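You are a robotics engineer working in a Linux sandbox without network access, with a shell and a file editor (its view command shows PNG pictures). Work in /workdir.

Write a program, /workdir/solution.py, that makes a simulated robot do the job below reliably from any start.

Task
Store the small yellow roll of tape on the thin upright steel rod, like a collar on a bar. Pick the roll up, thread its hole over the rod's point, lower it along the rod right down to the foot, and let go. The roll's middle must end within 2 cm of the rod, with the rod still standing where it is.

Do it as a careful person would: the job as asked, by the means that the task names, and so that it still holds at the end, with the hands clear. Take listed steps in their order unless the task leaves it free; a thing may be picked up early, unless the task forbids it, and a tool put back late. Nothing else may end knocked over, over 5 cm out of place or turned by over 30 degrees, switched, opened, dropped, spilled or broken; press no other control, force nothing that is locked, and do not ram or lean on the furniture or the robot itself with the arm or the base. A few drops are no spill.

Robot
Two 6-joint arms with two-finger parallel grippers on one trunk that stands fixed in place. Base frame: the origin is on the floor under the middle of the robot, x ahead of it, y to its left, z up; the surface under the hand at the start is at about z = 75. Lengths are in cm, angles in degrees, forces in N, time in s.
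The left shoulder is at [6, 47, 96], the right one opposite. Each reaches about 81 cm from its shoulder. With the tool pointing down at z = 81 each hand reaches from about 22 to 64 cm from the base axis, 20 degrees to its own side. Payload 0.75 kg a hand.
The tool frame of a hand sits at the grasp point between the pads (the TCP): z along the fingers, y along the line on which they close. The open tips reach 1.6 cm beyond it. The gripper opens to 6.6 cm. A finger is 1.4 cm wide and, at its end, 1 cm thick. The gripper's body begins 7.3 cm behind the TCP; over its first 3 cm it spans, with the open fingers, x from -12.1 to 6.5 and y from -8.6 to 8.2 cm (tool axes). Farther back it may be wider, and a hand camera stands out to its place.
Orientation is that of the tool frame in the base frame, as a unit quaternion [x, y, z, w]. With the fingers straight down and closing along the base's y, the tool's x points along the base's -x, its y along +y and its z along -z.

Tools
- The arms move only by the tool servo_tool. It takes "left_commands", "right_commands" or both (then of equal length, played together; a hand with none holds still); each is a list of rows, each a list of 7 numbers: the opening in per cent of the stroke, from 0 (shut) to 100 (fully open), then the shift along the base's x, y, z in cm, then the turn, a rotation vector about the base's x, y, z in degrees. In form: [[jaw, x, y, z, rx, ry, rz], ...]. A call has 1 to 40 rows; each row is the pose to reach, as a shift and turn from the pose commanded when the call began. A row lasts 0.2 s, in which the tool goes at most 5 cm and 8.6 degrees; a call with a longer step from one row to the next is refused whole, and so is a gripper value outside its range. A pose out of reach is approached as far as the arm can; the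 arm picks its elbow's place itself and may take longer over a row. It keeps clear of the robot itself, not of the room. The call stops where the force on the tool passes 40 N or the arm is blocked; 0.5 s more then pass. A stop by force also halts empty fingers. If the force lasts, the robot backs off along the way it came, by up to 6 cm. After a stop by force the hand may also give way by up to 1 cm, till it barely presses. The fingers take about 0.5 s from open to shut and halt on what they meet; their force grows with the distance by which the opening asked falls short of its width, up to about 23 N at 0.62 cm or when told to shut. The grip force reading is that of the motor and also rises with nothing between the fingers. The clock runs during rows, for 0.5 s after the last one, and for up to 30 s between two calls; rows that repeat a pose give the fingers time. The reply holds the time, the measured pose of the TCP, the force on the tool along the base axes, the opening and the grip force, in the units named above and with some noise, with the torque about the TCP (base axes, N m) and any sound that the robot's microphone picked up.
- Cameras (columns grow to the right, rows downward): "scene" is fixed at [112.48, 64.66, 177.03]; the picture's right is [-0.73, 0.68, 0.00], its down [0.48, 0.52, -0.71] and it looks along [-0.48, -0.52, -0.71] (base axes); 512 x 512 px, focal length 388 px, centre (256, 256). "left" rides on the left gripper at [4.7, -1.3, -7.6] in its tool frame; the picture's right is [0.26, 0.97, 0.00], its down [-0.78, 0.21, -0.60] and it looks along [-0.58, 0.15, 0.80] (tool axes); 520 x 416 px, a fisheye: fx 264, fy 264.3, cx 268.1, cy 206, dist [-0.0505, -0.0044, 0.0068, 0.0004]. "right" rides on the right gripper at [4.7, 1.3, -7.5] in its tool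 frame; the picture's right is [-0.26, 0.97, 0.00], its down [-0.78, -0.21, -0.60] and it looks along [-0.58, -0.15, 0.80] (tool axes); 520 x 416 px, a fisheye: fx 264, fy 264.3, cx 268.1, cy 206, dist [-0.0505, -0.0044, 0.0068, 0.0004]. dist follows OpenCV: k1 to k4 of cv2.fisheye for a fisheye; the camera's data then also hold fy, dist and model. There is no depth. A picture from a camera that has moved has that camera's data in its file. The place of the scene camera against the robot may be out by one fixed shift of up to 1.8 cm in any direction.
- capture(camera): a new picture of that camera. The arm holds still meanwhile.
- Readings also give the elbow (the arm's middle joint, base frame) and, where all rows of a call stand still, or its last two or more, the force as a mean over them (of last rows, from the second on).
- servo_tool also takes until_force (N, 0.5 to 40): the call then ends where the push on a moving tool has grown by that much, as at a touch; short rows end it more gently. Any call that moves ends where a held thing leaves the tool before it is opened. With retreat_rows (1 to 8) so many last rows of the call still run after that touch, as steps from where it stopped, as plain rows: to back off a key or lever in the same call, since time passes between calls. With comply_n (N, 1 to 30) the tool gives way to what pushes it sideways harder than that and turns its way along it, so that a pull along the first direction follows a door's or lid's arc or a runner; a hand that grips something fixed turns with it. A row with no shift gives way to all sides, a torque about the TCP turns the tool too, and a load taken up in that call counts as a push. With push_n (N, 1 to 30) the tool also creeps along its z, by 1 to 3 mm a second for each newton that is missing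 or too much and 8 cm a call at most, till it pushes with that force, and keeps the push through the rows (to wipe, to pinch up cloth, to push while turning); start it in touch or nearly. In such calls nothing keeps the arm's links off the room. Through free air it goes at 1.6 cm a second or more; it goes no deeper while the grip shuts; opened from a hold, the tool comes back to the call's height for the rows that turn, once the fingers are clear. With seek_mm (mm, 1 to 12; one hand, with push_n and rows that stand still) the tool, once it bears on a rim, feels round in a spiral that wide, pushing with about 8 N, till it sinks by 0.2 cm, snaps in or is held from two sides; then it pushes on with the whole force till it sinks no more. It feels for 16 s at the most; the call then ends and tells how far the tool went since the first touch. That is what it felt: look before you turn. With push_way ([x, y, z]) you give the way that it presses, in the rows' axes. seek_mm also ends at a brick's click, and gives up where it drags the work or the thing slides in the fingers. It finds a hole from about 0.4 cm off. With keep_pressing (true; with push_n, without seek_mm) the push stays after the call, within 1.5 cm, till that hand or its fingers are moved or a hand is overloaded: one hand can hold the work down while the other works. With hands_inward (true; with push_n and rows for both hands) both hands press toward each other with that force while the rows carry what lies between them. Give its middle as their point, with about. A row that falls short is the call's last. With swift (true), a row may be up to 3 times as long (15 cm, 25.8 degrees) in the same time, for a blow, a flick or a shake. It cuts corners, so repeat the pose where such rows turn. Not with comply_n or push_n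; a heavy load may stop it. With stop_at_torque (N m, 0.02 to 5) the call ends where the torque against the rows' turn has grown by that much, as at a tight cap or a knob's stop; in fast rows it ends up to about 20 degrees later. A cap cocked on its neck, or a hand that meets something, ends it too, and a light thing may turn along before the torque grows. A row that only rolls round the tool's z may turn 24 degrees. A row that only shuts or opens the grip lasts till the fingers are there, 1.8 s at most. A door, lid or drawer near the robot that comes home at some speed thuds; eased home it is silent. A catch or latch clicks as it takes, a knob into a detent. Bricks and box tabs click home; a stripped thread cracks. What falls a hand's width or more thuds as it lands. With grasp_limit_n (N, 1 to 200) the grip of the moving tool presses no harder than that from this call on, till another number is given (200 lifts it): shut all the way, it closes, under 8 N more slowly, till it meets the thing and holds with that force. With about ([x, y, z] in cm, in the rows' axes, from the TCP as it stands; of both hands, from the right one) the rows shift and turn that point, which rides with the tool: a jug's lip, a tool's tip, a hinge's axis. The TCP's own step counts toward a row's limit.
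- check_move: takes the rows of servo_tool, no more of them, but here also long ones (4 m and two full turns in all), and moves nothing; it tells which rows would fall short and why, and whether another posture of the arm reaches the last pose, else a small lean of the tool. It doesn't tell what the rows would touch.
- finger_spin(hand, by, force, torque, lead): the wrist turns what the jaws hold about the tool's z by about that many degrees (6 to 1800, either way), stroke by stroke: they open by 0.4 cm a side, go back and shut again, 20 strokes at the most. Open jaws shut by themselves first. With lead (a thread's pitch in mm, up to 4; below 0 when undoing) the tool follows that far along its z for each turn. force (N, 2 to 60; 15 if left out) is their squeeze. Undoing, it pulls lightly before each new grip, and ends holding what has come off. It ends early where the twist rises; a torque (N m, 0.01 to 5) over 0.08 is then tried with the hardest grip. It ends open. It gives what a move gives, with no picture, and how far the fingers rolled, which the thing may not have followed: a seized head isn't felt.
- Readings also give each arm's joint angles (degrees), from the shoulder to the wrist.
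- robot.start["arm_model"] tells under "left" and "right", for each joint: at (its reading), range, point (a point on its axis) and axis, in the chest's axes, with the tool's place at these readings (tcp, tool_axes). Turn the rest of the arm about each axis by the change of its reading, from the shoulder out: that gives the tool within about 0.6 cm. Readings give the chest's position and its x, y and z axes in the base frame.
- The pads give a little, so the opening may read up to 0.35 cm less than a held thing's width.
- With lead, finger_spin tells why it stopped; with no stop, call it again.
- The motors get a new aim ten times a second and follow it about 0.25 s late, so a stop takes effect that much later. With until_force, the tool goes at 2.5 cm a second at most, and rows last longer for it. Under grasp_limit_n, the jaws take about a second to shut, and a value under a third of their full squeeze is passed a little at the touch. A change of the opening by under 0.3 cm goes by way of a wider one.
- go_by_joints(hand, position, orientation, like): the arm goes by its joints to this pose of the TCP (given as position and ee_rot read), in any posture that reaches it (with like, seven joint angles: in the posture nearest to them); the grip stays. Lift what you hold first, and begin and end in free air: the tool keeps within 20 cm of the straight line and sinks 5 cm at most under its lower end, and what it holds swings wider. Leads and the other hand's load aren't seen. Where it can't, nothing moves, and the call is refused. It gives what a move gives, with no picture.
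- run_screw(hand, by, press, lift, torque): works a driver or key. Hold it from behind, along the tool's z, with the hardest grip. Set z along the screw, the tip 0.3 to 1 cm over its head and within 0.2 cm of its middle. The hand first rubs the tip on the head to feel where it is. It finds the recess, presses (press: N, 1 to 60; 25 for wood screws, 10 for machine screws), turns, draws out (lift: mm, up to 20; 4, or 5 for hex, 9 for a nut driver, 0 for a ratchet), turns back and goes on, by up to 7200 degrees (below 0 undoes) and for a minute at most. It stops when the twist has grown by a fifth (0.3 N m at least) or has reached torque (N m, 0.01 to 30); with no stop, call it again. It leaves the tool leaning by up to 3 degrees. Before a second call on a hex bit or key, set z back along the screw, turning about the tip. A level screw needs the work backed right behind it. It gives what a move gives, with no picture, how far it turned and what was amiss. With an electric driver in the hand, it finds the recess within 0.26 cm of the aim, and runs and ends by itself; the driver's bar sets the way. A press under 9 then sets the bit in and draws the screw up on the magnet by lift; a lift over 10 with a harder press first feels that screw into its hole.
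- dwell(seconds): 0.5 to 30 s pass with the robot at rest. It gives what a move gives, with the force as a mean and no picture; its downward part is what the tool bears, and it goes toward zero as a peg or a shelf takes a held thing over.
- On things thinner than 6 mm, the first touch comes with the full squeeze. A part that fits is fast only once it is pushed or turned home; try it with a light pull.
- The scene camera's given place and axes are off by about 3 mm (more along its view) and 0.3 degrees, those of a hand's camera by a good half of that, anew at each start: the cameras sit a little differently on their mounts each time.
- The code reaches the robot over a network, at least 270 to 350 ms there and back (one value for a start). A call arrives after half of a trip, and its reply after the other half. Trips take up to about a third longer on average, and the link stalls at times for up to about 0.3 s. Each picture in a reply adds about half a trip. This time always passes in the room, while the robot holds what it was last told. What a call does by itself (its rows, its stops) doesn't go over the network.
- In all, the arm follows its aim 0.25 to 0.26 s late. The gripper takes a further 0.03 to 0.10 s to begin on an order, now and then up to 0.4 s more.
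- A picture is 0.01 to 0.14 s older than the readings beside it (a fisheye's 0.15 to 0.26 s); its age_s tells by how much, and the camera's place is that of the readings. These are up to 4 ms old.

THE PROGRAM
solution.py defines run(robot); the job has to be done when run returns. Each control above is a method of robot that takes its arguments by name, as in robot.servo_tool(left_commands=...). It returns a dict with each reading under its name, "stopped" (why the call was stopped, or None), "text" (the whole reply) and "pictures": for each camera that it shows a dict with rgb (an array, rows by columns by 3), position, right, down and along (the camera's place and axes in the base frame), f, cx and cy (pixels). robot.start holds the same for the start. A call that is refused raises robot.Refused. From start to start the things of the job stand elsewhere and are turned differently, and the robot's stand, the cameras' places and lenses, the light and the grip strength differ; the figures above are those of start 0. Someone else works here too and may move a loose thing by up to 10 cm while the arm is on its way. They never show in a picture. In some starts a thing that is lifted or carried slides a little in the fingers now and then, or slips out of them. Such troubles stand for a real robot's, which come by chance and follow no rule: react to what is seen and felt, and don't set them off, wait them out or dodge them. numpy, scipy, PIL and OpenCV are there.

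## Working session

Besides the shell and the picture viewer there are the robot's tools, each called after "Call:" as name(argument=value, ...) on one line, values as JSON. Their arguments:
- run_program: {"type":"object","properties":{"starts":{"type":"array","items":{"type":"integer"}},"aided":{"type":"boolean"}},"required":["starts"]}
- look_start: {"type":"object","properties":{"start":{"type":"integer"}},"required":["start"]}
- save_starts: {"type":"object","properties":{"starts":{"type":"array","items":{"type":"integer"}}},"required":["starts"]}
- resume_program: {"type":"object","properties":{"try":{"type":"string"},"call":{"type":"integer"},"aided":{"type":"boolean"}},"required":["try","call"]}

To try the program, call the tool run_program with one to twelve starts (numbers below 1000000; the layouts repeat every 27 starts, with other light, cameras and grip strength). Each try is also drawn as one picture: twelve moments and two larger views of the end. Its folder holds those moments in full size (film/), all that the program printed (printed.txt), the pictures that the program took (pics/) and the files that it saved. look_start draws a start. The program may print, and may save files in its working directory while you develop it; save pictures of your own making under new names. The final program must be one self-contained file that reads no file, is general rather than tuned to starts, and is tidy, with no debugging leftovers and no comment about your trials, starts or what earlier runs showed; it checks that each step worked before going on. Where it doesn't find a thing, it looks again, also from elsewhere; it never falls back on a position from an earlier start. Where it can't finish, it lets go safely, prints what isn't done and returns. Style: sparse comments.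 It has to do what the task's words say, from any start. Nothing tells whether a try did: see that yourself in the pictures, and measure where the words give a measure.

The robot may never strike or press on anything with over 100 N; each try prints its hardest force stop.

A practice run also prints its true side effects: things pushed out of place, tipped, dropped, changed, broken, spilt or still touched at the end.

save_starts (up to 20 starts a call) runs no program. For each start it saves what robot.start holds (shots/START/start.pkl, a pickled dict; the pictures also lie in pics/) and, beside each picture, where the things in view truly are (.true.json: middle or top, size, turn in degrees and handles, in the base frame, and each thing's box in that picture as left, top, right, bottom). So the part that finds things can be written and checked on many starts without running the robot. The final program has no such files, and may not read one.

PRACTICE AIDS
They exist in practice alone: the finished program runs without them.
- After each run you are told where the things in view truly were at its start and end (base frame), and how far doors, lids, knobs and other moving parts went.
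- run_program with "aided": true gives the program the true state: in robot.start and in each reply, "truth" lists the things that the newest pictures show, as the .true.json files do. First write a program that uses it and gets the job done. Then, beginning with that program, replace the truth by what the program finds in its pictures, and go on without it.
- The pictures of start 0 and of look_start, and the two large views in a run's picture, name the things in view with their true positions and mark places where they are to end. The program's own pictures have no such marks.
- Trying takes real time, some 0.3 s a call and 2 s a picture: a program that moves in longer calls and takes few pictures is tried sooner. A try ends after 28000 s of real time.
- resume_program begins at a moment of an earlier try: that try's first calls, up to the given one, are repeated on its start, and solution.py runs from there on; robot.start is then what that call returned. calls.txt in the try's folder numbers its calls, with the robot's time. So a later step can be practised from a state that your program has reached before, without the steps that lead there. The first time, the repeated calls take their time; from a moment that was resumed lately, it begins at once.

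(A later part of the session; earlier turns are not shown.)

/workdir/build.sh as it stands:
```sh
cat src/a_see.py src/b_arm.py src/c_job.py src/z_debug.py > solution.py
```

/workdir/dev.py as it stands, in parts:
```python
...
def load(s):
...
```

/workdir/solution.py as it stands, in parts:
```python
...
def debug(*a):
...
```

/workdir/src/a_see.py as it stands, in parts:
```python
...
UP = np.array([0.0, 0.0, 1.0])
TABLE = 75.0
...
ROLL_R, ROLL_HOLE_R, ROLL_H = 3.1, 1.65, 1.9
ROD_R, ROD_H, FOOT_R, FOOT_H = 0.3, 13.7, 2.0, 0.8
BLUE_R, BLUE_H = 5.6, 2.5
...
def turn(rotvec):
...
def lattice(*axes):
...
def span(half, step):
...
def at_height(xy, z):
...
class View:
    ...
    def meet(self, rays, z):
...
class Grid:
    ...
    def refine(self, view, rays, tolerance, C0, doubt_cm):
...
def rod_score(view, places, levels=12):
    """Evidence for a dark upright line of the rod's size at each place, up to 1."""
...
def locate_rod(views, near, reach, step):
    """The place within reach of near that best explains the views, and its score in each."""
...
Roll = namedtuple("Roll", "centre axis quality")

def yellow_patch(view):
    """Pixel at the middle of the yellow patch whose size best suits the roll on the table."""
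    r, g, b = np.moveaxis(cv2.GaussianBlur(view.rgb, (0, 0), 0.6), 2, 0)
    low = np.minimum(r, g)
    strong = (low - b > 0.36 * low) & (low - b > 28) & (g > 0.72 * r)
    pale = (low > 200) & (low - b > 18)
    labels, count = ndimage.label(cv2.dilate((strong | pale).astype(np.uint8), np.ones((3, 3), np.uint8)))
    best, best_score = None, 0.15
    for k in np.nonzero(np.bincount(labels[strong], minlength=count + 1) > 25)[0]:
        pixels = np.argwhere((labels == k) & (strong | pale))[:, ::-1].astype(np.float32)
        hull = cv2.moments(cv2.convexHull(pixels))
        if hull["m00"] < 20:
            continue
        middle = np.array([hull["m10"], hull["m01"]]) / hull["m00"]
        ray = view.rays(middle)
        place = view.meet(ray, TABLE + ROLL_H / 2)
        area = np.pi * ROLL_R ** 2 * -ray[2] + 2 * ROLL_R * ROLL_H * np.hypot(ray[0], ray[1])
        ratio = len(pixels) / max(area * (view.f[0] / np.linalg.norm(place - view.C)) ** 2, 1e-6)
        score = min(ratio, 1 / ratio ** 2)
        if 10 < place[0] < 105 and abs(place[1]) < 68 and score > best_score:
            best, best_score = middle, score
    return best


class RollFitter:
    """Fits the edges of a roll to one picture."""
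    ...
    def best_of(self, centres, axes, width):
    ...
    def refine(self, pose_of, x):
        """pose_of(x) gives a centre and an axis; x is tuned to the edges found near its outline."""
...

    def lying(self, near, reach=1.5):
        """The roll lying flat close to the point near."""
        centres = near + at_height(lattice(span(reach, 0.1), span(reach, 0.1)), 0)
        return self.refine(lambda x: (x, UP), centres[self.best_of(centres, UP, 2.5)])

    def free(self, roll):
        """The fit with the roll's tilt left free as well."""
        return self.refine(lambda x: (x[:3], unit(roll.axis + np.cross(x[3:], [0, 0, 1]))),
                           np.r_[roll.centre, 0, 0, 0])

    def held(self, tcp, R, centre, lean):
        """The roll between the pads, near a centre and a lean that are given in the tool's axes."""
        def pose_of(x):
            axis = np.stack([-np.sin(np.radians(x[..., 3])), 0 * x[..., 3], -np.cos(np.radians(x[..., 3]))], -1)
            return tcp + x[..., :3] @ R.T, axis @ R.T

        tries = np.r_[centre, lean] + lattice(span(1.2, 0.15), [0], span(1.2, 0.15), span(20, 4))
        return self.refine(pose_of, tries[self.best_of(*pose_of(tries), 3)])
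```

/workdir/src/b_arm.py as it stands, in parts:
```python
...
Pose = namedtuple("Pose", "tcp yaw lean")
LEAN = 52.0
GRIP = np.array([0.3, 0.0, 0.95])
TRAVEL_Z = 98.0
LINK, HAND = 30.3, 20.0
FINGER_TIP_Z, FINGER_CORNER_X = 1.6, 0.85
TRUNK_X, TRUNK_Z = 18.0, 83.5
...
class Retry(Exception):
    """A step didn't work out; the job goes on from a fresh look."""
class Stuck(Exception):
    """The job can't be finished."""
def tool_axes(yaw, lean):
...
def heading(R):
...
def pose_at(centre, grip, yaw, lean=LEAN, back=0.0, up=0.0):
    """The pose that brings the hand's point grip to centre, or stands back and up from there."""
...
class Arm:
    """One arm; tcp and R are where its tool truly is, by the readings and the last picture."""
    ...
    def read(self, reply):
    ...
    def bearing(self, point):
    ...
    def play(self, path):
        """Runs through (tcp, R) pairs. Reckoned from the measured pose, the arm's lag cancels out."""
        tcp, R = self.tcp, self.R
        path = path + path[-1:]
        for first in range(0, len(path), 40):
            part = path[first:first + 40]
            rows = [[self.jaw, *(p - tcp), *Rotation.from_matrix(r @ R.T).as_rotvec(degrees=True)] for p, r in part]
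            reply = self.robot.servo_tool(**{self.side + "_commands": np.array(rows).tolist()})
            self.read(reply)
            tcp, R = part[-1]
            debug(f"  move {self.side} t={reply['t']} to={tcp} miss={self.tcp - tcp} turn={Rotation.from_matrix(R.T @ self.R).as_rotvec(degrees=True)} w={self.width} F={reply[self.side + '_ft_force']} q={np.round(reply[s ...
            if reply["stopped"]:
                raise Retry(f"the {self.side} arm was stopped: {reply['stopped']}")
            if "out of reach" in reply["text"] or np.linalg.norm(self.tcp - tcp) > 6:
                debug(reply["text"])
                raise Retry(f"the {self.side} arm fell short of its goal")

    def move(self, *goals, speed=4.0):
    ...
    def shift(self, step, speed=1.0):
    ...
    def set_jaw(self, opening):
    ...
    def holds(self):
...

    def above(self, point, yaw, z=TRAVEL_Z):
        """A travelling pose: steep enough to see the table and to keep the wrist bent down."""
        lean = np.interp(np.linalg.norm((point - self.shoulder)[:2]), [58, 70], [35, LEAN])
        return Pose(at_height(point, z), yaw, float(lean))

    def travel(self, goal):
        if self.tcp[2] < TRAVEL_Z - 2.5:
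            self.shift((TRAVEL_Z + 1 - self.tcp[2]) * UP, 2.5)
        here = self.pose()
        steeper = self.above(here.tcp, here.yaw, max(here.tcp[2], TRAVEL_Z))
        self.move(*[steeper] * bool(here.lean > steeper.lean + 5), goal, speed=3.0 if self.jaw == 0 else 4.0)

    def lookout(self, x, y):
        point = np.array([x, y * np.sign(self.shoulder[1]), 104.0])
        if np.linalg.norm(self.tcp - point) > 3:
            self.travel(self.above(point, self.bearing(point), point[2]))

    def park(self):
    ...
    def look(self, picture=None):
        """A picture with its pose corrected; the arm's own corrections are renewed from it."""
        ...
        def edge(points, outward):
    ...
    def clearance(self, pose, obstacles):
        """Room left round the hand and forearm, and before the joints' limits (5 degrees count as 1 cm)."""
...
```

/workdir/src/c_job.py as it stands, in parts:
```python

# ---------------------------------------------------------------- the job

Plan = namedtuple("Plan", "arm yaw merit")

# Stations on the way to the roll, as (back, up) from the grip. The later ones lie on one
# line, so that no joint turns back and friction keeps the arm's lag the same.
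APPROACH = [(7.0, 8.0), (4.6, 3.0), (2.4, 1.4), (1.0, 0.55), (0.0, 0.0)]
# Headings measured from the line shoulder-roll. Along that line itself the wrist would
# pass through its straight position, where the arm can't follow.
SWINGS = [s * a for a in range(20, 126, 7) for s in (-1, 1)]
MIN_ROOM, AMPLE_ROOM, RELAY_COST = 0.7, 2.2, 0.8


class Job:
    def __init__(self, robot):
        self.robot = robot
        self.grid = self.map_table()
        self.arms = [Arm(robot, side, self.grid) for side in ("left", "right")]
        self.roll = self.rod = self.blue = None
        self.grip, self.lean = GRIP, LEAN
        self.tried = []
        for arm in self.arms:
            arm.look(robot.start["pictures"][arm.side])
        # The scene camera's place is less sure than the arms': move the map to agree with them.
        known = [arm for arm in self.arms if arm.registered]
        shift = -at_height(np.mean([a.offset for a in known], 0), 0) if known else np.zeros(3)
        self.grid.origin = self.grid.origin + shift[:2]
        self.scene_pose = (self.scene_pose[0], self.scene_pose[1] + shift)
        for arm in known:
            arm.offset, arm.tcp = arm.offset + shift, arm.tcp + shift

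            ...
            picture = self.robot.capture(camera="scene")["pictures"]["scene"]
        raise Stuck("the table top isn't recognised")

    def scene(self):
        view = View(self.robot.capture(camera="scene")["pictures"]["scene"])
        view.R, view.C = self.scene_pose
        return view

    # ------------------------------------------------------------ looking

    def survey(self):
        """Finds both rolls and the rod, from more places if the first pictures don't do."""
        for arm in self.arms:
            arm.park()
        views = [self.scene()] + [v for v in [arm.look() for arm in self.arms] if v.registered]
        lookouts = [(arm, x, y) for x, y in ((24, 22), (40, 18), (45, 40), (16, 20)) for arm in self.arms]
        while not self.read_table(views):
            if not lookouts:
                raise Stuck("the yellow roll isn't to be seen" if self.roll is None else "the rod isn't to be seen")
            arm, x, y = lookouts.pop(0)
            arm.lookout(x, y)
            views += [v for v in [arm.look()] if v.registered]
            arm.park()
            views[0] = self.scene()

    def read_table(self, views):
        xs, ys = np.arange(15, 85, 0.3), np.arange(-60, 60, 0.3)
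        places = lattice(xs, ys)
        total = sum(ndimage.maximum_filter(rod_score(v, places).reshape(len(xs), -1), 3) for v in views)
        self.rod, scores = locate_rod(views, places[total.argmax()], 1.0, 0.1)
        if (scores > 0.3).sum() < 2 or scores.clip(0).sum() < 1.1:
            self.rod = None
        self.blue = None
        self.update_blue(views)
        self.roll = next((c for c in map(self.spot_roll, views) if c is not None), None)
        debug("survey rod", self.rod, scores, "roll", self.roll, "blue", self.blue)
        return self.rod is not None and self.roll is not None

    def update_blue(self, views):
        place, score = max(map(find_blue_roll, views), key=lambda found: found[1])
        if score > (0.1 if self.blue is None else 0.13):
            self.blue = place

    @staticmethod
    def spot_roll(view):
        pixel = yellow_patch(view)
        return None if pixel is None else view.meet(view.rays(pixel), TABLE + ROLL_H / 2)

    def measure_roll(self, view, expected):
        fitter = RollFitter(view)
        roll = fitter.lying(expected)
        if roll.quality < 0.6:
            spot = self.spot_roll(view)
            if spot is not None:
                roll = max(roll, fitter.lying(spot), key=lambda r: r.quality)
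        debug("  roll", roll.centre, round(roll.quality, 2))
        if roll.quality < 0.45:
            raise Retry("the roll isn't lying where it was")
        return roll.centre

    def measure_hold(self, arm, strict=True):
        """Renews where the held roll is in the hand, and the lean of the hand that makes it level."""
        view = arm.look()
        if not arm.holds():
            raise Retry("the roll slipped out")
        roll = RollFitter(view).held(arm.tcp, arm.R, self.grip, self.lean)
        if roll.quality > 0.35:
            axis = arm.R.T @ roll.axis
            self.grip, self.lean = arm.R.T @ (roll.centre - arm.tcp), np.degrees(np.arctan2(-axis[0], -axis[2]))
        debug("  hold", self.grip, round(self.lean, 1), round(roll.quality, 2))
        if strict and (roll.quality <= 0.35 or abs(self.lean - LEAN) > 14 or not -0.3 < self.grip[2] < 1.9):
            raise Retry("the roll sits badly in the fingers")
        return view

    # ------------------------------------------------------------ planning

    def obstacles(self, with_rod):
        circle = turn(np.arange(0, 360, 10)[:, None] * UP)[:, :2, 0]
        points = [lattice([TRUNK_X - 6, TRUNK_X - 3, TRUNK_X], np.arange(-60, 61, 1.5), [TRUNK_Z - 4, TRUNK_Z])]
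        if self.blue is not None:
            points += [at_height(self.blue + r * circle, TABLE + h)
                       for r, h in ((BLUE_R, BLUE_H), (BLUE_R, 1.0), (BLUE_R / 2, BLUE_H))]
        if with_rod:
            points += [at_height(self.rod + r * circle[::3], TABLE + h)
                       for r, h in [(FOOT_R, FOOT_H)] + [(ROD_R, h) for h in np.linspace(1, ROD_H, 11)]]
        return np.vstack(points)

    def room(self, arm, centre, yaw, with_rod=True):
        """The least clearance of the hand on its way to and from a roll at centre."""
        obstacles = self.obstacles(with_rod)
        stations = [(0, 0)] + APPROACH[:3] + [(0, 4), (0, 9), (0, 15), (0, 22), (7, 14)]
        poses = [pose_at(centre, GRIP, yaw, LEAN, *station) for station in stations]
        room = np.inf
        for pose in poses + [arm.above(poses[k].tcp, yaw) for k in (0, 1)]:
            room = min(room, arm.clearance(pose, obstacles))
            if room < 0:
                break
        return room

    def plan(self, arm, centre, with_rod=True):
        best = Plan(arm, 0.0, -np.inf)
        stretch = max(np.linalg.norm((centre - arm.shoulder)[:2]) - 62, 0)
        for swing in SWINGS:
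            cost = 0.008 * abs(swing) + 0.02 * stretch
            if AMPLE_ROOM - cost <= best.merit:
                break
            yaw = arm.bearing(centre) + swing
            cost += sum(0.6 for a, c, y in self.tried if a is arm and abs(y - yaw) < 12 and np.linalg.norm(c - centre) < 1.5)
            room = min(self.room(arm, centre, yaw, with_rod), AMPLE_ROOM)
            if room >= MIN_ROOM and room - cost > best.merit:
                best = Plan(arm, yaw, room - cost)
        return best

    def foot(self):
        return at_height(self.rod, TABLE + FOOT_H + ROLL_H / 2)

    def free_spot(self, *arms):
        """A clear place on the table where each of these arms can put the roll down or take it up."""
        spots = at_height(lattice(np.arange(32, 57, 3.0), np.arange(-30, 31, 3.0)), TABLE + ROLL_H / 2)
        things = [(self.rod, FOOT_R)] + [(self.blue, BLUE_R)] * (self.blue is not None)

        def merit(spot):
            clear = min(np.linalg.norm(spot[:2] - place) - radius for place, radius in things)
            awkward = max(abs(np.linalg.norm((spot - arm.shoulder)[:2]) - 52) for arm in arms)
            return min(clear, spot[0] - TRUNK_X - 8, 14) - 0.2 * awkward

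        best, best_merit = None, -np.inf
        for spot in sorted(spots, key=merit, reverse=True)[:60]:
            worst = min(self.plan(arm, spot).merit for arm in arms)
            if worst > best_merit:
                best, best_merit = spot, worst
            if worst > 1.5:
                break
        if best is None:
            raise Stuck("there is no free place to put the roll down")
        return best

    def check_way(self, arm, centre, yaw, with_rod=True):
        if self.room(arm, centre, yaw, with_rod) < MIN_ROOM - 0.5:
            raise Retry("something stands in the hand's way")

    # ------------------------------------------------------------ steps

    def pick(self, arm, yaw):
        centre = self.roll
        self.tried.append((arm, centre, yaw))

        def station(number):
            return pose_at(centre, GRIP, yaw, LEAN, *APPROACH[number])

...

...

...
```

View /workdir/runs/008_start16/film.png

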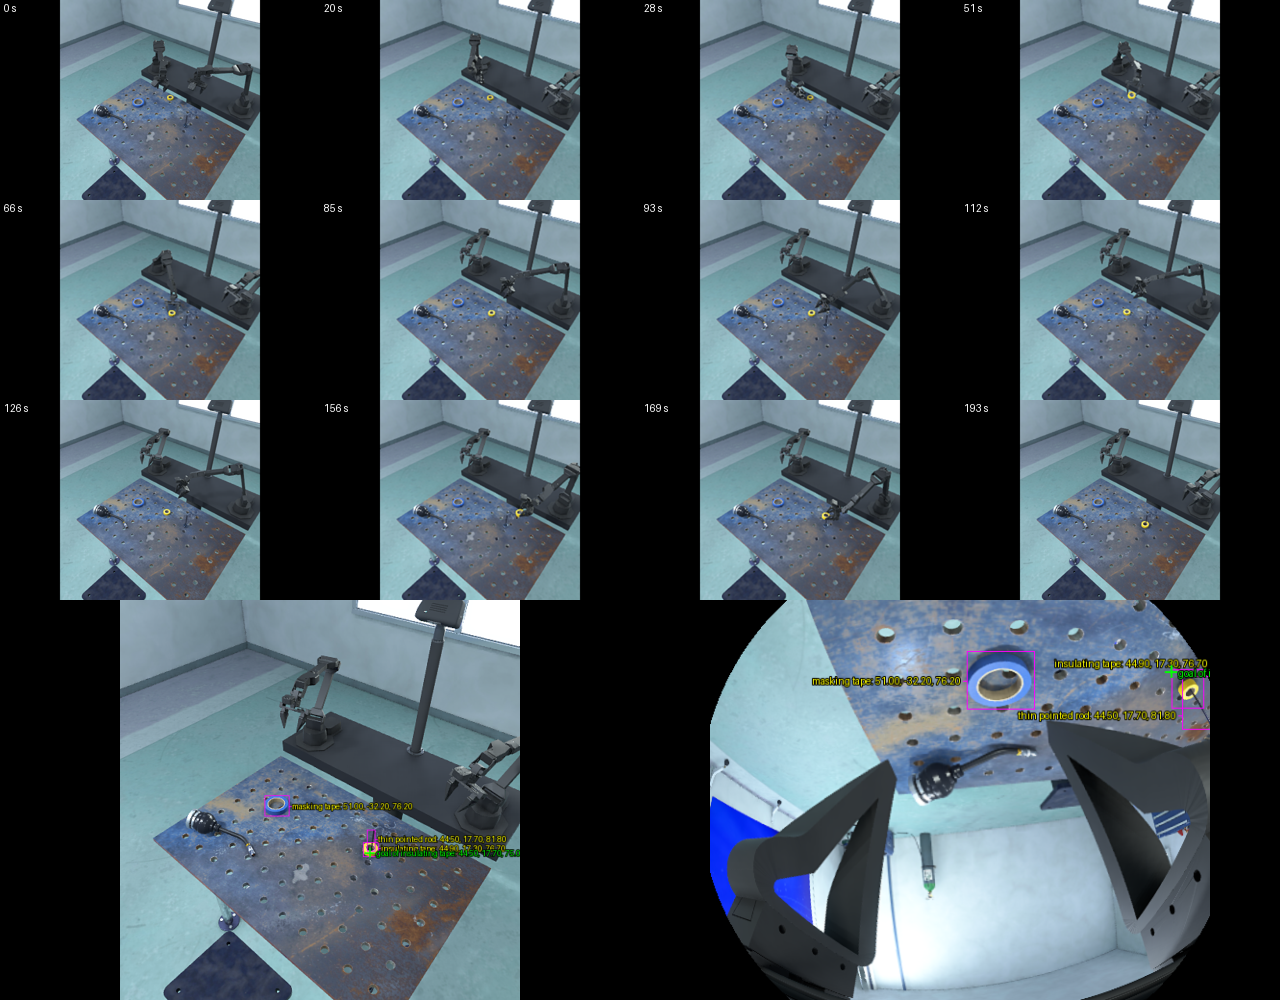

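```bash
cd /workdir && cp -r src src_v2 && cp solution.py sol_v2.py && python - <<'EOF'
p='src/a_see.py';s=open(p).read()
old=s[s.index("    def free(self, roll):"):s.index("    def held(self")]
new='''    def tilted(self, pixel):
        """The roll in any attitude with its lowest edge on the table, seen round this pixel."""
        axes = Rotation.from_euler("yz", lattice(np.arange(10, 91, 10), np.arange(0, 360, 15)), degrees=True).apply(UP)
        rays = self.view.rays(pixel + lattice(span(6, 3), span(6, 3)))
        centres = self.view.meet(rays, TABLE + half_height(axes[:, 2])[:, None, None]).reshape(-1, 3)
        axes = np.repeat(axes, len(rays), 0)
        best = self.best_of(centres, axes, 3)
        return self.refine(lambda x: (x[:3], turn(x[3:]) @ axes[best]), np.r_[centres[best], 0, 0, 0])

'''
s=s.replace(old,new)
s=s.replace('''def yellow_patch(view):''','''def half_height(cos_tilt):
    """How far a tilted roll's middle is above its lowest edge."""
    return ROLL_H / 2 * np.abs(cos_tilt) + ROLL_R * np.sqrt(np.maximum(1 - cos_tilt ** 2, 0))


def yellow_patch(view):''')
open(p,'w').write(s)

p='src/b_arm.py';s=open(p).read()
s=s.replace('''            reply = self.robot.servo_tool(**{self.side + "_commands": np.array(rows).tolist()})
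''','''            try:
                reply = self.robot.servo_tool(**{self.side + "_commands": np.array(rows).tolist()})
            except self.robot.Refused as reason:
                raise Retry(f"the {self.side} arm refused a move: {reason}")
''')
s=s.replace('''    def above(self, point, yaw, z=TRAVEL_Z):
        """A travelling pose: steep enough to see the table and to keep the wrist bent down."""
        lean = np.interp(np.linalg.norm((point - self.shoulder)[:2]), [58, 70], [35, LEAN])
        return Pose(at_height(point, z), yaw, float(lean))
''','''    def above(self, pose, z=TRAVEL_Z):
        """The travelling pose over this one: steep enough to see the table and keep the wrist bent down."""
        lean = np.interp(np.linalg.norm((pose.tcp - self.shoulder)[:2]), [58, 70], [35, LEAN])
        return Pose(at_height(pose.tcp, z), pose.yaw, min(float(lean), pose.lean))
''')
s=s.replace("steeper = self.above(here.tcp, here.yaw, max(here.tcp[2], TRAVEL_Z))","steeper = self.above(here, max(here.tcp[2], TRAVEL_Z))")
s=s.replace("self.travel(self.above(point, self.bearing(point), point[2]))","self.travel(self.above(Pose(point, self.bearing(point), LEAN), point[2]))")
s=s.replace("FINGER_TIP_Z, FINGER_CORNER_X = 1.6, 0.85","FINGER_TIP_Z, FINGER_CORNER_X, PAD_HALF_WIDTH = 1.6, 0.85, 0.7")
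open(p,'w').write(s)

p='src/c_job.py';s=open(p).read()
head=s[s.index("class Job:"):s.index("    # ------------------------------------------------------------ looking")]
head=head.replace("self.roll = self.rod = self.blue = None","self.roll = self.close_look = self.rod = self.blue = None")
new='''

# ---------------------------------------------------------------- the job

Plan = namedtuple("Plan", "arm yaw lean merit")

# Stations on the way to the roll, as (back, up) from the grip. The later ones lie on one
# line, so that no joint turns back and friction keeps the arm's lag the same.
APPROACH = [(7.0, 8.0), (4.6, 3.0), (2.4, 1.4), (1.0, 0.55), (0.0, 0.0)]
# Headings measured from the line shoulder-roll. Leaning along that line itself, the wrist
# would pass through its straight position, where the arm can't follow.
SWINGS = [s * a for a in range(6, 161, 7) for s in (-1, 1)]
# Steeper grips serve to fetch the roll out of a tight place; it is then gripped anew.
STEEP_LEANS = (32.0, 10.0)
MIN_ROOM, AMPLE_ROOM, REGRIP_COST = 0.7, 2.2, 0.8
TRIES = 12


'''+head+'''    # ------------------------------------------------------------ looking

    def survey(self):
        """Finds both rolls and the rod, from more places if the first pictures don't do."""
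        for arm in self.arms:
            arm.park()
        views = [self.scene()] + [v for v in [arm.look() for arm in self.arms] if v.registered]
        lookouts = [(arm, x, y) for x, y in ((24, 22), (40, 18), (45, 40), (16, 20)) for arm in self.arms]
        while not self.read_table(views):
            if not lookouts:
                raise Stuck("the rod isn't to be seen" if self.rod is None else "the yellow roll isn't to be seen")
            arm, x, y = lookouts.pop(0)
            arm.lookout(x, y)
            views += [v for v in [arm.look()] if v.registered]
            arm.park()
            views[0] = self.scene()

    def read_table(self, views):
        xs, ys = np.arange(15, 85, 0.3), np.arange(-60, 60, 0.3)
        places = lattice(xs, ys)
        total = sum(ndimage.maximum_filter(rod_score(v, places).reshape(len(xs), -1), 3) for v in views)
        rod, scores = locate_rod(views, places[total.argmax()], 1.0, 0.1)
        self.rod = rod if (scores > 0.3).sum() >= 2 and scores.clip(0).sum() > 1.1 else None
        self.blue = None
        self.update_blue(views)
        spot = next((c for c in map(self.spot_roll, views) if c is not None), None)
        self.roll = None if spot is None else Roll(spot, UP, 0.0)
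        if spot is not None and self.close_look and np.linalg.norm((self.close_look.centre - spot)[:2]) < 3.5:
            self.roll = self.close_look
        debug("survey rod", self.rod, scores, "roll", self.roll, "blue", self.blue)
        return self.rod is not None and (self.roll is not None or any(arm.holds() for arm in self.arms))

    def update_blue(self, views):
        place, score = max(map(find_blue_roll, views), key=lambda found: found[1])
        if score > (0.1 if self.blue is None else 0.13):
            self.blue = place

    @staticmethod
    def spot_roll(view):
        pixel = yellow_patch(view)
        return None if pixel is None else view.meet(view.rays(pixel), TABLE + ROLL_H / 2)

    def measure_roll(self, view, expected):
        fitter = RollFitter(view)
        roll = fitter.near(expected.centre, expected.axis)
        pixel = yellow_patch(view) if roll.quality < 0.75 else None
        if pixel is not None:
            flat, tilted = fitter.near(view.meet(view.rays(pixel), TABLE + ROLL_H / 2), UP), fitter.tilted(pixel)
            roll = max(roll, flat, key=lambda r: r.quality)
            if tilted.quality > roll.quality + 0.1 and abs(tilted.axis[2]) < 0.99:
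                roll = tilted
        debug("  roll", roll.centre, roll.axis, round(roll.quality, 2))
        self.close_look = roll if roll.quality > 0.45 and roll.axis[2] < 1 else None
        if roll.quality <= 0.45:
            raise Retry("the roll isn't lying where it was")
        return roll

    def measure_hold(self, arm):
        """Renews where the held roll is in the hand, and the lean of the hand that makes it level."""
        view = arm.look()
        if not arm.holds():
            raise Retry("the roll slipped out")
        roll = RollFitter(view).held(arm.tcp, arm.R, self.grip, self.lean)
        self.hold_seen = roll.quality > 0.35
        if self.hold_seen:
            self.note_hold(arm, roll)
        debug("  hold", self.grip, round(self.lean, 1), round(roll.quality, 2), "contact", self.contact())
        return view

    def note_hold(self, arm, roll):
        axis = arm.R.T @ roll.axis
        self.grip = arm.R.T @ (roll.centre - arm.tcp)
        self.lean = (np.degrees(np.arctan2(axis[0], axis[2])) + 63) % 180 - 63

    def contact(self):
        """How much of the held roll's height lies on the pads."""
        axis = np.array([np.sin(np.radians(self.lean)), 0, np.cos(np.radians(self.lean))])
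        x, _, z = (self.grip + span(ROLL_H / 2, 0.05)[:, None] * axis).T
        return ROLL_H * np.mean((np.abs(x) < PAD_HALF_WIDTH) & (z < FINGER_TIP_Z))

    def check_hold(self, arm):
        view = self.measure_hold(arm)
        if not self.hold_seen or abs(self.lean - LEAN) > 14 or self.contact() < 0.55 or self.grip[2] < 0:
            raise Retry("the roll sits badly in the fingers")
        return view

    # ------------------------------------------------------------ planning

    def obstacles(self, with_rod):
        circle = turn(np.arange(0, 360, 10)[:, None] * UP)[:, :2, 0]
        points = [lattice([TRUNK_X - 6, TRUNK_X - 3, TRUNK_X], np.arange(-60, 61, 1.5), [TRUNK_Z - 4, TRUNK_Z])]
        if self.blue is not None:
            points += [at_height(self.blue + r * circle, TABLE + h)
                       for r, h in ((BLUE_R, BLUE_H), (BLUE_R, 1.0), (BLUE_R - 1.8, BLUE_H))]
        if with_rod:
            points += [at_height(self.rod + r * circle[::3], TABLE + h)
                       for r, h in [(FOOT_R, FOOT_H)] + [(ROD_R, h) for h in np.linspace(1, ROD_H, 11)]]
        return np.vstack(points)

    def room(self, arm, centre, yaw, lean, obstacles):
        """The least clearance of the hand on its way to and from a roll at centre."""
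        stations = [(0, 0)] + APPROACH[:3] + [(0, 4), (0, 9), (0, 15), (0, 22), (7, 14)]
        poses = [pose_at(centre, GRIP, yaw, lean, *station) for station in stations]
        room = np.inf
        for pose in poses + [arm.above(poses[0]), arm.above(poses[1])]:
            room = min(room, arm.clearance(pose, obstacles))
            if room < 0:
                break
        return room

    def plan(self, arm, centre, leans=(LEAN,), axis=UP, with_rod=True):
        """The best way for this arm's hand to stand at a roll; ways that were tried count for less."""
        best, obstacles = Plan(arm, 0.0, LEAN, -np.inf), self.obstacles(with_rod)
        stretch = max(np.linalg.norm((centre - arm.shoulder)[:2]) - 62, 0)
        for lean, swing in itertools.product(leans, SWINGS):
            yaw = arm.bearing(centre) + swing
            skew = abs(axis @ tool_axes(yaw, lean)[:, 1])
            tried = sum(p.arm is arm and p.lean == lean and abs(p.yaw - yaw) < 12 and np.linalg.norm(c - centre) < 1.5
                        for p, c in self.tried)
            cost = 0.008 * abs(swing) + 0.02 * stretch + 3 * skew + 0.6 * tried
            if skew < 0.25 and AMPLE_ROOM - cost > best.merit:
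                room = min(self.room(arm, centre, yaw, lean, obstacles), AMPLE_ROOM)
                if room >= MIN_ROOM and room - cost > best.merit:
                    best = Plan(arm, yaw, lean, room - cost)
        return best

    def foot(self):
        return at_height(self.rod, TABLE + FOOT_H + ROLL_H / 2)

    def free_spot(self, giver, lean, taker):
        """A clear place on the table where one hand can put the roll down and one take it up."""
        spots = at_height(lattice(np.arange(32, 57, 3.0), np.arange(-30, 31, 3.0)), TABLE + ROLL_H / 2)
        things = [(self.rod, FOOT_R)] + [(self.blue, BLUE_R)] * (self.blue is not None)

        def promise(spot):
            clear = min(np.linalg.norm(spot[:2] - place) - radius for place, radius in things)
            awkward = max(abs(np.linalg.norm((spot - arm.shoulder)[:2]) - 50) for arm in (giver, taker))
            return min(clear, spot[0] - TRUNK_X - 8, 12) - 0.2 * awkward - 0.05 * np.linalg.norm(spot - giver.tcp)

        best, best_merit = None, -np.inf
        for spot in sorted(spots, key=promise, reverse=True)[:60]:
            way = self.plan(giver, spot, (lean,))
            merit = min(way.merit, self.plan(taker, spot).merit) if way.merit > best_merit else -np.inf
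            if merit > best_merit:
                best, best_merit = (spot, way), merit
            if merit > 1.2:
                break
        if best is None:
            raise Stuck("there is no free place to put the roll down")
        return best

    def check_way(self, plan, centre, with_rod=True):
        if self.room(plan.arm, centre, plan.yaw, plan.lean, self.obstacles(with_rod)) < MIN_ROOM - 0.5:
            raise Retry("something stands in the hand's way")

    # ------------------------------------------------------------ steps

    def pick(self, plan):
        arm, roll, R = plan.arm, self.roll, tool_axes(plan.yaw, plan.lean)
        self.tried.append((plan, roll.centre))

        def station(number):
            return pose_at(roll.centre, GRIP, plan.yaw, plan.lean, *APPROACH[number])

        arm.travel(arm.above(station(0)))
        arm.look()
        scene = self.scene()
        self.update_blue([scene])
        seen = self.spot_roll(scene)
        if seen is not None and np.linalg.norm((seen - roll.centre)[:2]) > 4:
            raise Retry("the roll has been moved")
        self.check_way(plan, roll.centre)
        arm.move(station(0), speed=3.0)
        at = 0
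        for _ in range(len(APPROACH) + 5):
            expected, roll = roll, self.measure_roll(arm.look(), roll)
            if np.linalg.norm(roll.centre - expected.centre) > (2.5 if at == 0 else 1.2):
                raise Retry("the roll has been moved")
            if abs(roll.axis @ R[:, 1]) > 0.33:
                raise Retry("the roll lies askew")
            self.check_way(plan, at_height(roll.centre, TABLE + half_height(roll.axis[2])))
            miss = arm.tcp + (arm.R - R) @ GRIP - station(at).tcp
            ahead, aside, above = miss @ heading(arm.R), miss @ arm.R[:, 1], miss[2]
            debug(f"station {at} miss {ahead:.2f} {aside:.2f} {above:.2f}")
            if at == len(APPROACH) - 1:
                if -0.3 < ahead < 0.55 and above < 0.3:
                    break
            elif at < 2 or abs(aside) < 0.35:
                at += 1
            if at < 3:
                arm.move(station(at), speed=1.0)
            else:
                arm.shift(station(at).tcp - (arm.R - R) @ GRIP - arm.tcp)
        else:
            raise Retry("the fingers don't get round the roll")
        self.note_hold(arm, roll)
        self.close_look = None
        arm.set_jaw(0)
        if not arm.holds():
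            raise Retry("the fingers missed the roll")
        arm.shift(5.5 * UP)
        self.measure_hold(arm)
        if self.contact() < 0.9 and roll.axis[2] == 1:
            self.lower(plan, roll.centre, [TABLE + ROLL_H / 2])
            self.let_go(arm)
            raise Retry("the roll slid in the fingers")
        self.tried.pop()

    def carrying(self, plan, place, height):
        return pose_at(at_height(place, height), self.grip, plan.yaw, plan.lean)

    def lower(self, plan, place, heights):
        """Lowers the held roll over place through these heights of its middle; it rests at the last."""
        arm = plan.arm

        def gap():
            return (arm.tcp + arm.R @ self.grip)[2] - heights[-1]

        for height in heights:
            arm.move(self.carrying(plan, place, height), speed=1.0)
            self.measure_hold(arm)
            debug("lower", height, arm.tcp + arm.R @ self.grip - at_height(place, height))
        for _ in range(3):
            before = gap()
            if before < 0.12:
                break
            arm.shift(-min(before + 0.1, 1.0) * UP, 0.5)
            if gap() > 0.7 * before:
                break
        if gap() > 1.2:
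            raise Retry("the roll doesn't come down")

    def let_go(self, arm):
        arm.set_jaw(100)
        if arm.width < 2 * ROLL_R + 0.15:
            arm.set_jaw(100)
        back = -heading(arm.R)
        arm.shift(4.5 * UP + 1.0 * back, 0.8)
        arm.shift(6 * UP + 6 * back, 2.0)

    def put_down(self, arm, taker):
        spot, plan = self.free_spot(arm, float(np.clip(self.lean, 5, LEAN + 2)), taker)
        debug("put down at", spot, plan.yaw - arm.bearing(spot), plan.lean)
        arm.travel(arm.above(self.carrying(plan, spot, spot[2])))
        self.measure_hold(arm)
        self.update_blue([self.scene()])
        self.check_way(plan, spot)
        arm.move(self.carrying(plan, spot, TABLE + 9), speed=2.0)
        self.measure_hold(arm)
        rest = TABLE + half_height(np.cos(np.radians(self.lean - plan.lean)))
        self.lower(plan, spot, [rest + 2, rest])
        self.let_go(arm)

    def sight_rod(self, plan):
        """Places the rod from two pictures taken to its left and right."""
        arm, views = plan.arm, []
        stand = pose_at(self.foot(), self.grip, plan.yaw, back=8)
        across = tool_axes(plan.yaw, LEAN)[:, 1]
        for tcp in sorted(stand.tcp + np.outer([-5, 5], across), key=lambda p: np.linalg.norm(p - arm.tcp)):
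            arm.travel(arm.above(stand._replace(tcp=tcp)))
            views.append(self.check_hold(arm))
        rod, scores = locate_rod(views, self.rod, 3.0, 0.1)
        debug("rod", rod, scores)
        if scores.min() < 0.25 or not all(v.registered for v in views):
            self.survey()
            raise Retry("the rod isn't where it was")
        self.rod = rod
        return views

    def level_for_rod(self, plan):
        """The plan with the lean that holds the roll about level and keeps the rod's point off the hand."""
        least = np.degrees(np.arccos((self.grip[2] + 6.7) / (ROD_H - FOOT_H - ROLL_H / 2)))
        return plan._replace(lean=float(np.clip(max(self.lean, least), 49, 56)))

    def thread(self, plan):
        arm = plan.arm
        self.tried.append((plan, self.foot()))
        views = self.sight_rod(plan)
        self.update_blue([self.scene()])
        self.check_way(plan, self.foot(), with_rod=False)
        top, rest = TABLE + ROD_H + ROLL_H / 2, self.foot()[2]
        arm.move(self.carrying(plan, self.rod, top + 6), speed=2.0)
        for gap in (3.0, 1.2, 0.8, 0.8, 0.8):
            plan = self.level_for_rod(plan)
            arm.move(self.carrying(plan, self.rod, top + gap), speed=1.0)
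            self.rod, scores = locate_rod(views + [self.check_hold(arm)], self.rod, 0.6, 0.05)
            miss = arm.tcp + arm.R @ self.grip - at_height(self.rod, top + gap)
            debug("hover", gap, miss, self.rod, scores)
            if scores[-1] < 0.1:
                raise Retry("the rod isn't under the roll")
            if gap < 2 and np.linalg.norm(miss[:2]) < 0.4:
                break
        else:
            raise Retry("the roll doesn't come over the rod's point")
        self.lower(plan, self.rod, [top - 2.5, rest + 6, rest + 2, rest])
        self.let_go(arm)

    def on_foot(self, arm):
        """Whether the hand's camera shows the rod standing, and the roll round it and down at its foot."""
        view = arm.look()
        rod, (score,) = locate_rod([view], self.rod, 0.6, 0.1)
        roll = self.measure_roll(view, Roll(self.foot(), UP, 0.0))
        debug("end", roll, rod, score)
        return (score > 0.25 and np.linalg.norm(roll.centre[:2] - rod) < 1.8
                and abs(roll.axis[2]) > 0.85 and roll.centre[2] < self.foot()[2] + 1.0)

    def attempt(self):
        self.survey()
        threads = [self.plan(arm, self.foot(), with_rod=False) for arm in self.arms]
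        thread = max(threads, key=lambda p: p.merit)
        if thread.merit == -np.inf:
            raise Stuck("the rod is out of reach")
        if np.linalg.norm(self.roll.centre[:2] - self.rod) < ROLL_R:
            arm, stand = thread.arm, pose_at(self.foot(), GRIP, thread.yaw, LEAN, 8, 10)
            arm.travel(arm.above(stand))
            arm.look()
            arm.move(stand, speed=3.0)
            if self.on_foot(arm):
                return True
            self.roll = self.close_look or self.roll

        def direct(pick, thread):
            return pick.arm is thread.arm and pick.lean == LEAN and abs(self.roll.axis[2]) > 0.97

        picks = [self.plan(arm, self.roll.centre, leans, self.roll.axis)
                 for arm in self.arms for leans in ((LEAN,), STEEP_LEANS)]
        debug("plans", [(round(p.yaw - p.arm.bearing(c)), p.lean, round(float(p.merit), 2)) for p, c in zip(picks + threads, [self.roll.centre] * 4 + [self.rod] * 2)])
        pick, thread = max(itertools.product(picks, threads),
                           key=lambda pair: pair[0].merit + pair[1].merit + REGRIP_COST * direct(*pair))
        if pick.merit == -np.inf:
            raise Stuck("the roll is out of reach")
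        self.pick(pick)
        if not direct(pick, thread):
            self.put_down(pick.arm, thread.arm)
            return False
        self.thread(thread)
        return self.on_foot(thread.arm)

    def free_hands(self):
        for arm in self.arms:
            if arm.holds():
                self.put_down(arm, arm)
            elif arm.jaw == 0:
                arm.set_jaw(100)
            if arm.tcp[2] < TABLE + 5:
                arm.shift(5 * UP - 2 * heading(arm.R))

    def work(self):
        for _ in range(TRIES):
            try:
                self.free_hands()
                if self.attempt():
                    return
            except Retry as reason:
                print("trying again:", reason)
                debug("RETRY", reason)
        raise Stuck("too many tries")

    def withdraw(self):
        for step in [self.free_hands] + [arm.park for arm in self.arms]:
            try:
                step()
            except (Retry, Stuck) as reason:
                print("trouble in taking the hands clear:", reason)


def run(robot):
    job = None
    try:
        job = Job(robot)
        job.work()
        print("done: the roll lies round the rod, on its foot")
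    except Stuck as reason:
        print("not done, the roll isn't on the rod:", reason)
    if job:
        job.withdraw()
'''
new=new.replace("self.grip, self.lean = GRIP, LEAN\n        self.tried","self.grip, self.lean, self.hold_seen = GRIP, LEAN, False\n        self.tried")
open(p,'w').write(new)

p='src/a_see.py';s=open(p).read()
s=s.replace('''    def lying(self, near, reach=1.5):
        """The roll lying flat close to the point near."""
        centres = near + at_height(lattice(span(reach, 0.1), span(reach, 0.1)), 0)
        return self.refine(lambda x: (x, UP), centres[self.best_of(centres, UP, 2.5)])
''','''    def near(self, centre, axis):
        """The roll with this axis, close to this centre."""
        centres = centre + at_height(lattice(span(1.5, 0.1), span(1.5, 0.1)), 0)
        return self.refine(lambda x: (x, axis), centres[self.best_of(centres, axis, 2.5)])
''')
open(p,'w').write(s)
EOF
sh build.sh
cat > t12.py <<'EOF'
from solution import *
from dev import load
import time,sys
from multiprocessing import Pool
class R: pass
def one(s):
    rng=np.random.default_rng(s)
    d,T=load(s);r=R();r.start=d
    j=Job.__new__(Job); j.tried=[]; j.arms=[Arm(r,h,None) for h in ('left','right')]
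    roll=np.array(T['insulating tape']['centre']);j.rod=np.array(T['thin pointed rod']['centre'][:2]);j.blue=np.array(T['masking tape']['centre'][:2]) if 'masking tape' in T else None
    x0=T['welding table top']['top'][0]-40
    bad=[];n=0;t=time.time()
    while n<40:
        a=rng.uniform(0,2*np.pi);c=roll+rng.uniform(4,10)*np.array([np.cos(a),np.sin(a),0])
        if c[0]<max(x0+1.5,21.2) or np.linalg.norm(c[:2]-j.rod)<5.2 or (j.blue is not None and np.linalg.norm(c[:2]-j.blue)<8.8): continue
        n+=1
        if all(j.plan(arm,c).merit==-np.inf for arm in j.arms):
            p=max((j.plan(arm,c,STEEP_LEANS) for arm in j.arms),key=lambda p:p.merit)
            bad.append((c[:2].round(1),p.arm.side,round(p.yaw),p.lean,round(float(p.merit),1)))
    return s,x0,roll[:2],j.rod,j.blue,bad
with Pool(2) as p:
    for s,x0,roll,rod,blue,bad in p.map(one,[3,4,12,13,14,21,24,25]): print(s,x0,roll,rod,blue,len(bad),*bad[:6],sep='\n   ' if bad else ' ')
EOF
time python t12.py
```

```text
3
   20.0
   [25.2 -7.3]
   [58.  16.2]
   [ 41.3 -17.5]
   4
   (array([ 24.5, -17. ]), 'right', 148, 32.0, 1.4)
   (array([ 23.3, -12.7]), 'right', 160, 32.0, 1.4)
   (array([ 23.4, -12.8]), 'right', 160, 32.0, 1.4)
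   (array([ 22.6, -12.9]), 'right', 161, 32.0, 1.0)
4 20.0 [22.4 -2. ] [55.  21.1] [ 51.  -20.3] 0
12 15.0 [24.8 10.7] [39.4  9.5] [46.5 -9.2] 0
13 20.0 [32.4 -9.4] [47.9 10.1] [ 40.5 -26.5] 0
14
   20.0
   [22.8 -9.8]
   [51.6 12. ]
   [ 41.2 -22. ]
   4
   (array([ 23.4, -18.1]), 'right', 156, 32.0, 1.4)
   (array([ 24.2, -14.9]), 'right', 150, 32.0, 1.5)
   (array([ 25.6, -17.9]), 'right', 139, 32.0, 1.4)
   (array([ 24.2, -15.7]), 'right', 150, 32.0, 1.5)
21
   20.0
   [ 48.5 -23.6]
   [55.3 27.3]
   [ 51.  -34.9]
   2
   (array([ 56.3, -25.7]), 'left', 0, 52.0, -inf)
   (array([ 54.3, -25.3]), 'left', 0, 52.0, -inf)
24
   20.0
   [25.1  3.3]
   [41.6 19.5]
   [ 40.7 -17. ]
   2
   (array([21.8, 12. ]), 'left', -170, 32.0, 0.8)
   (array([23. , 10.7]), 'left', -162, 32.0, 1.4)
25 20.0 [25.4 -0.7] [41.8  2.1] [ 51.5 -23.8] 0
real	0m38.748s
user	1m10.879s
sys	0m0.378s
```

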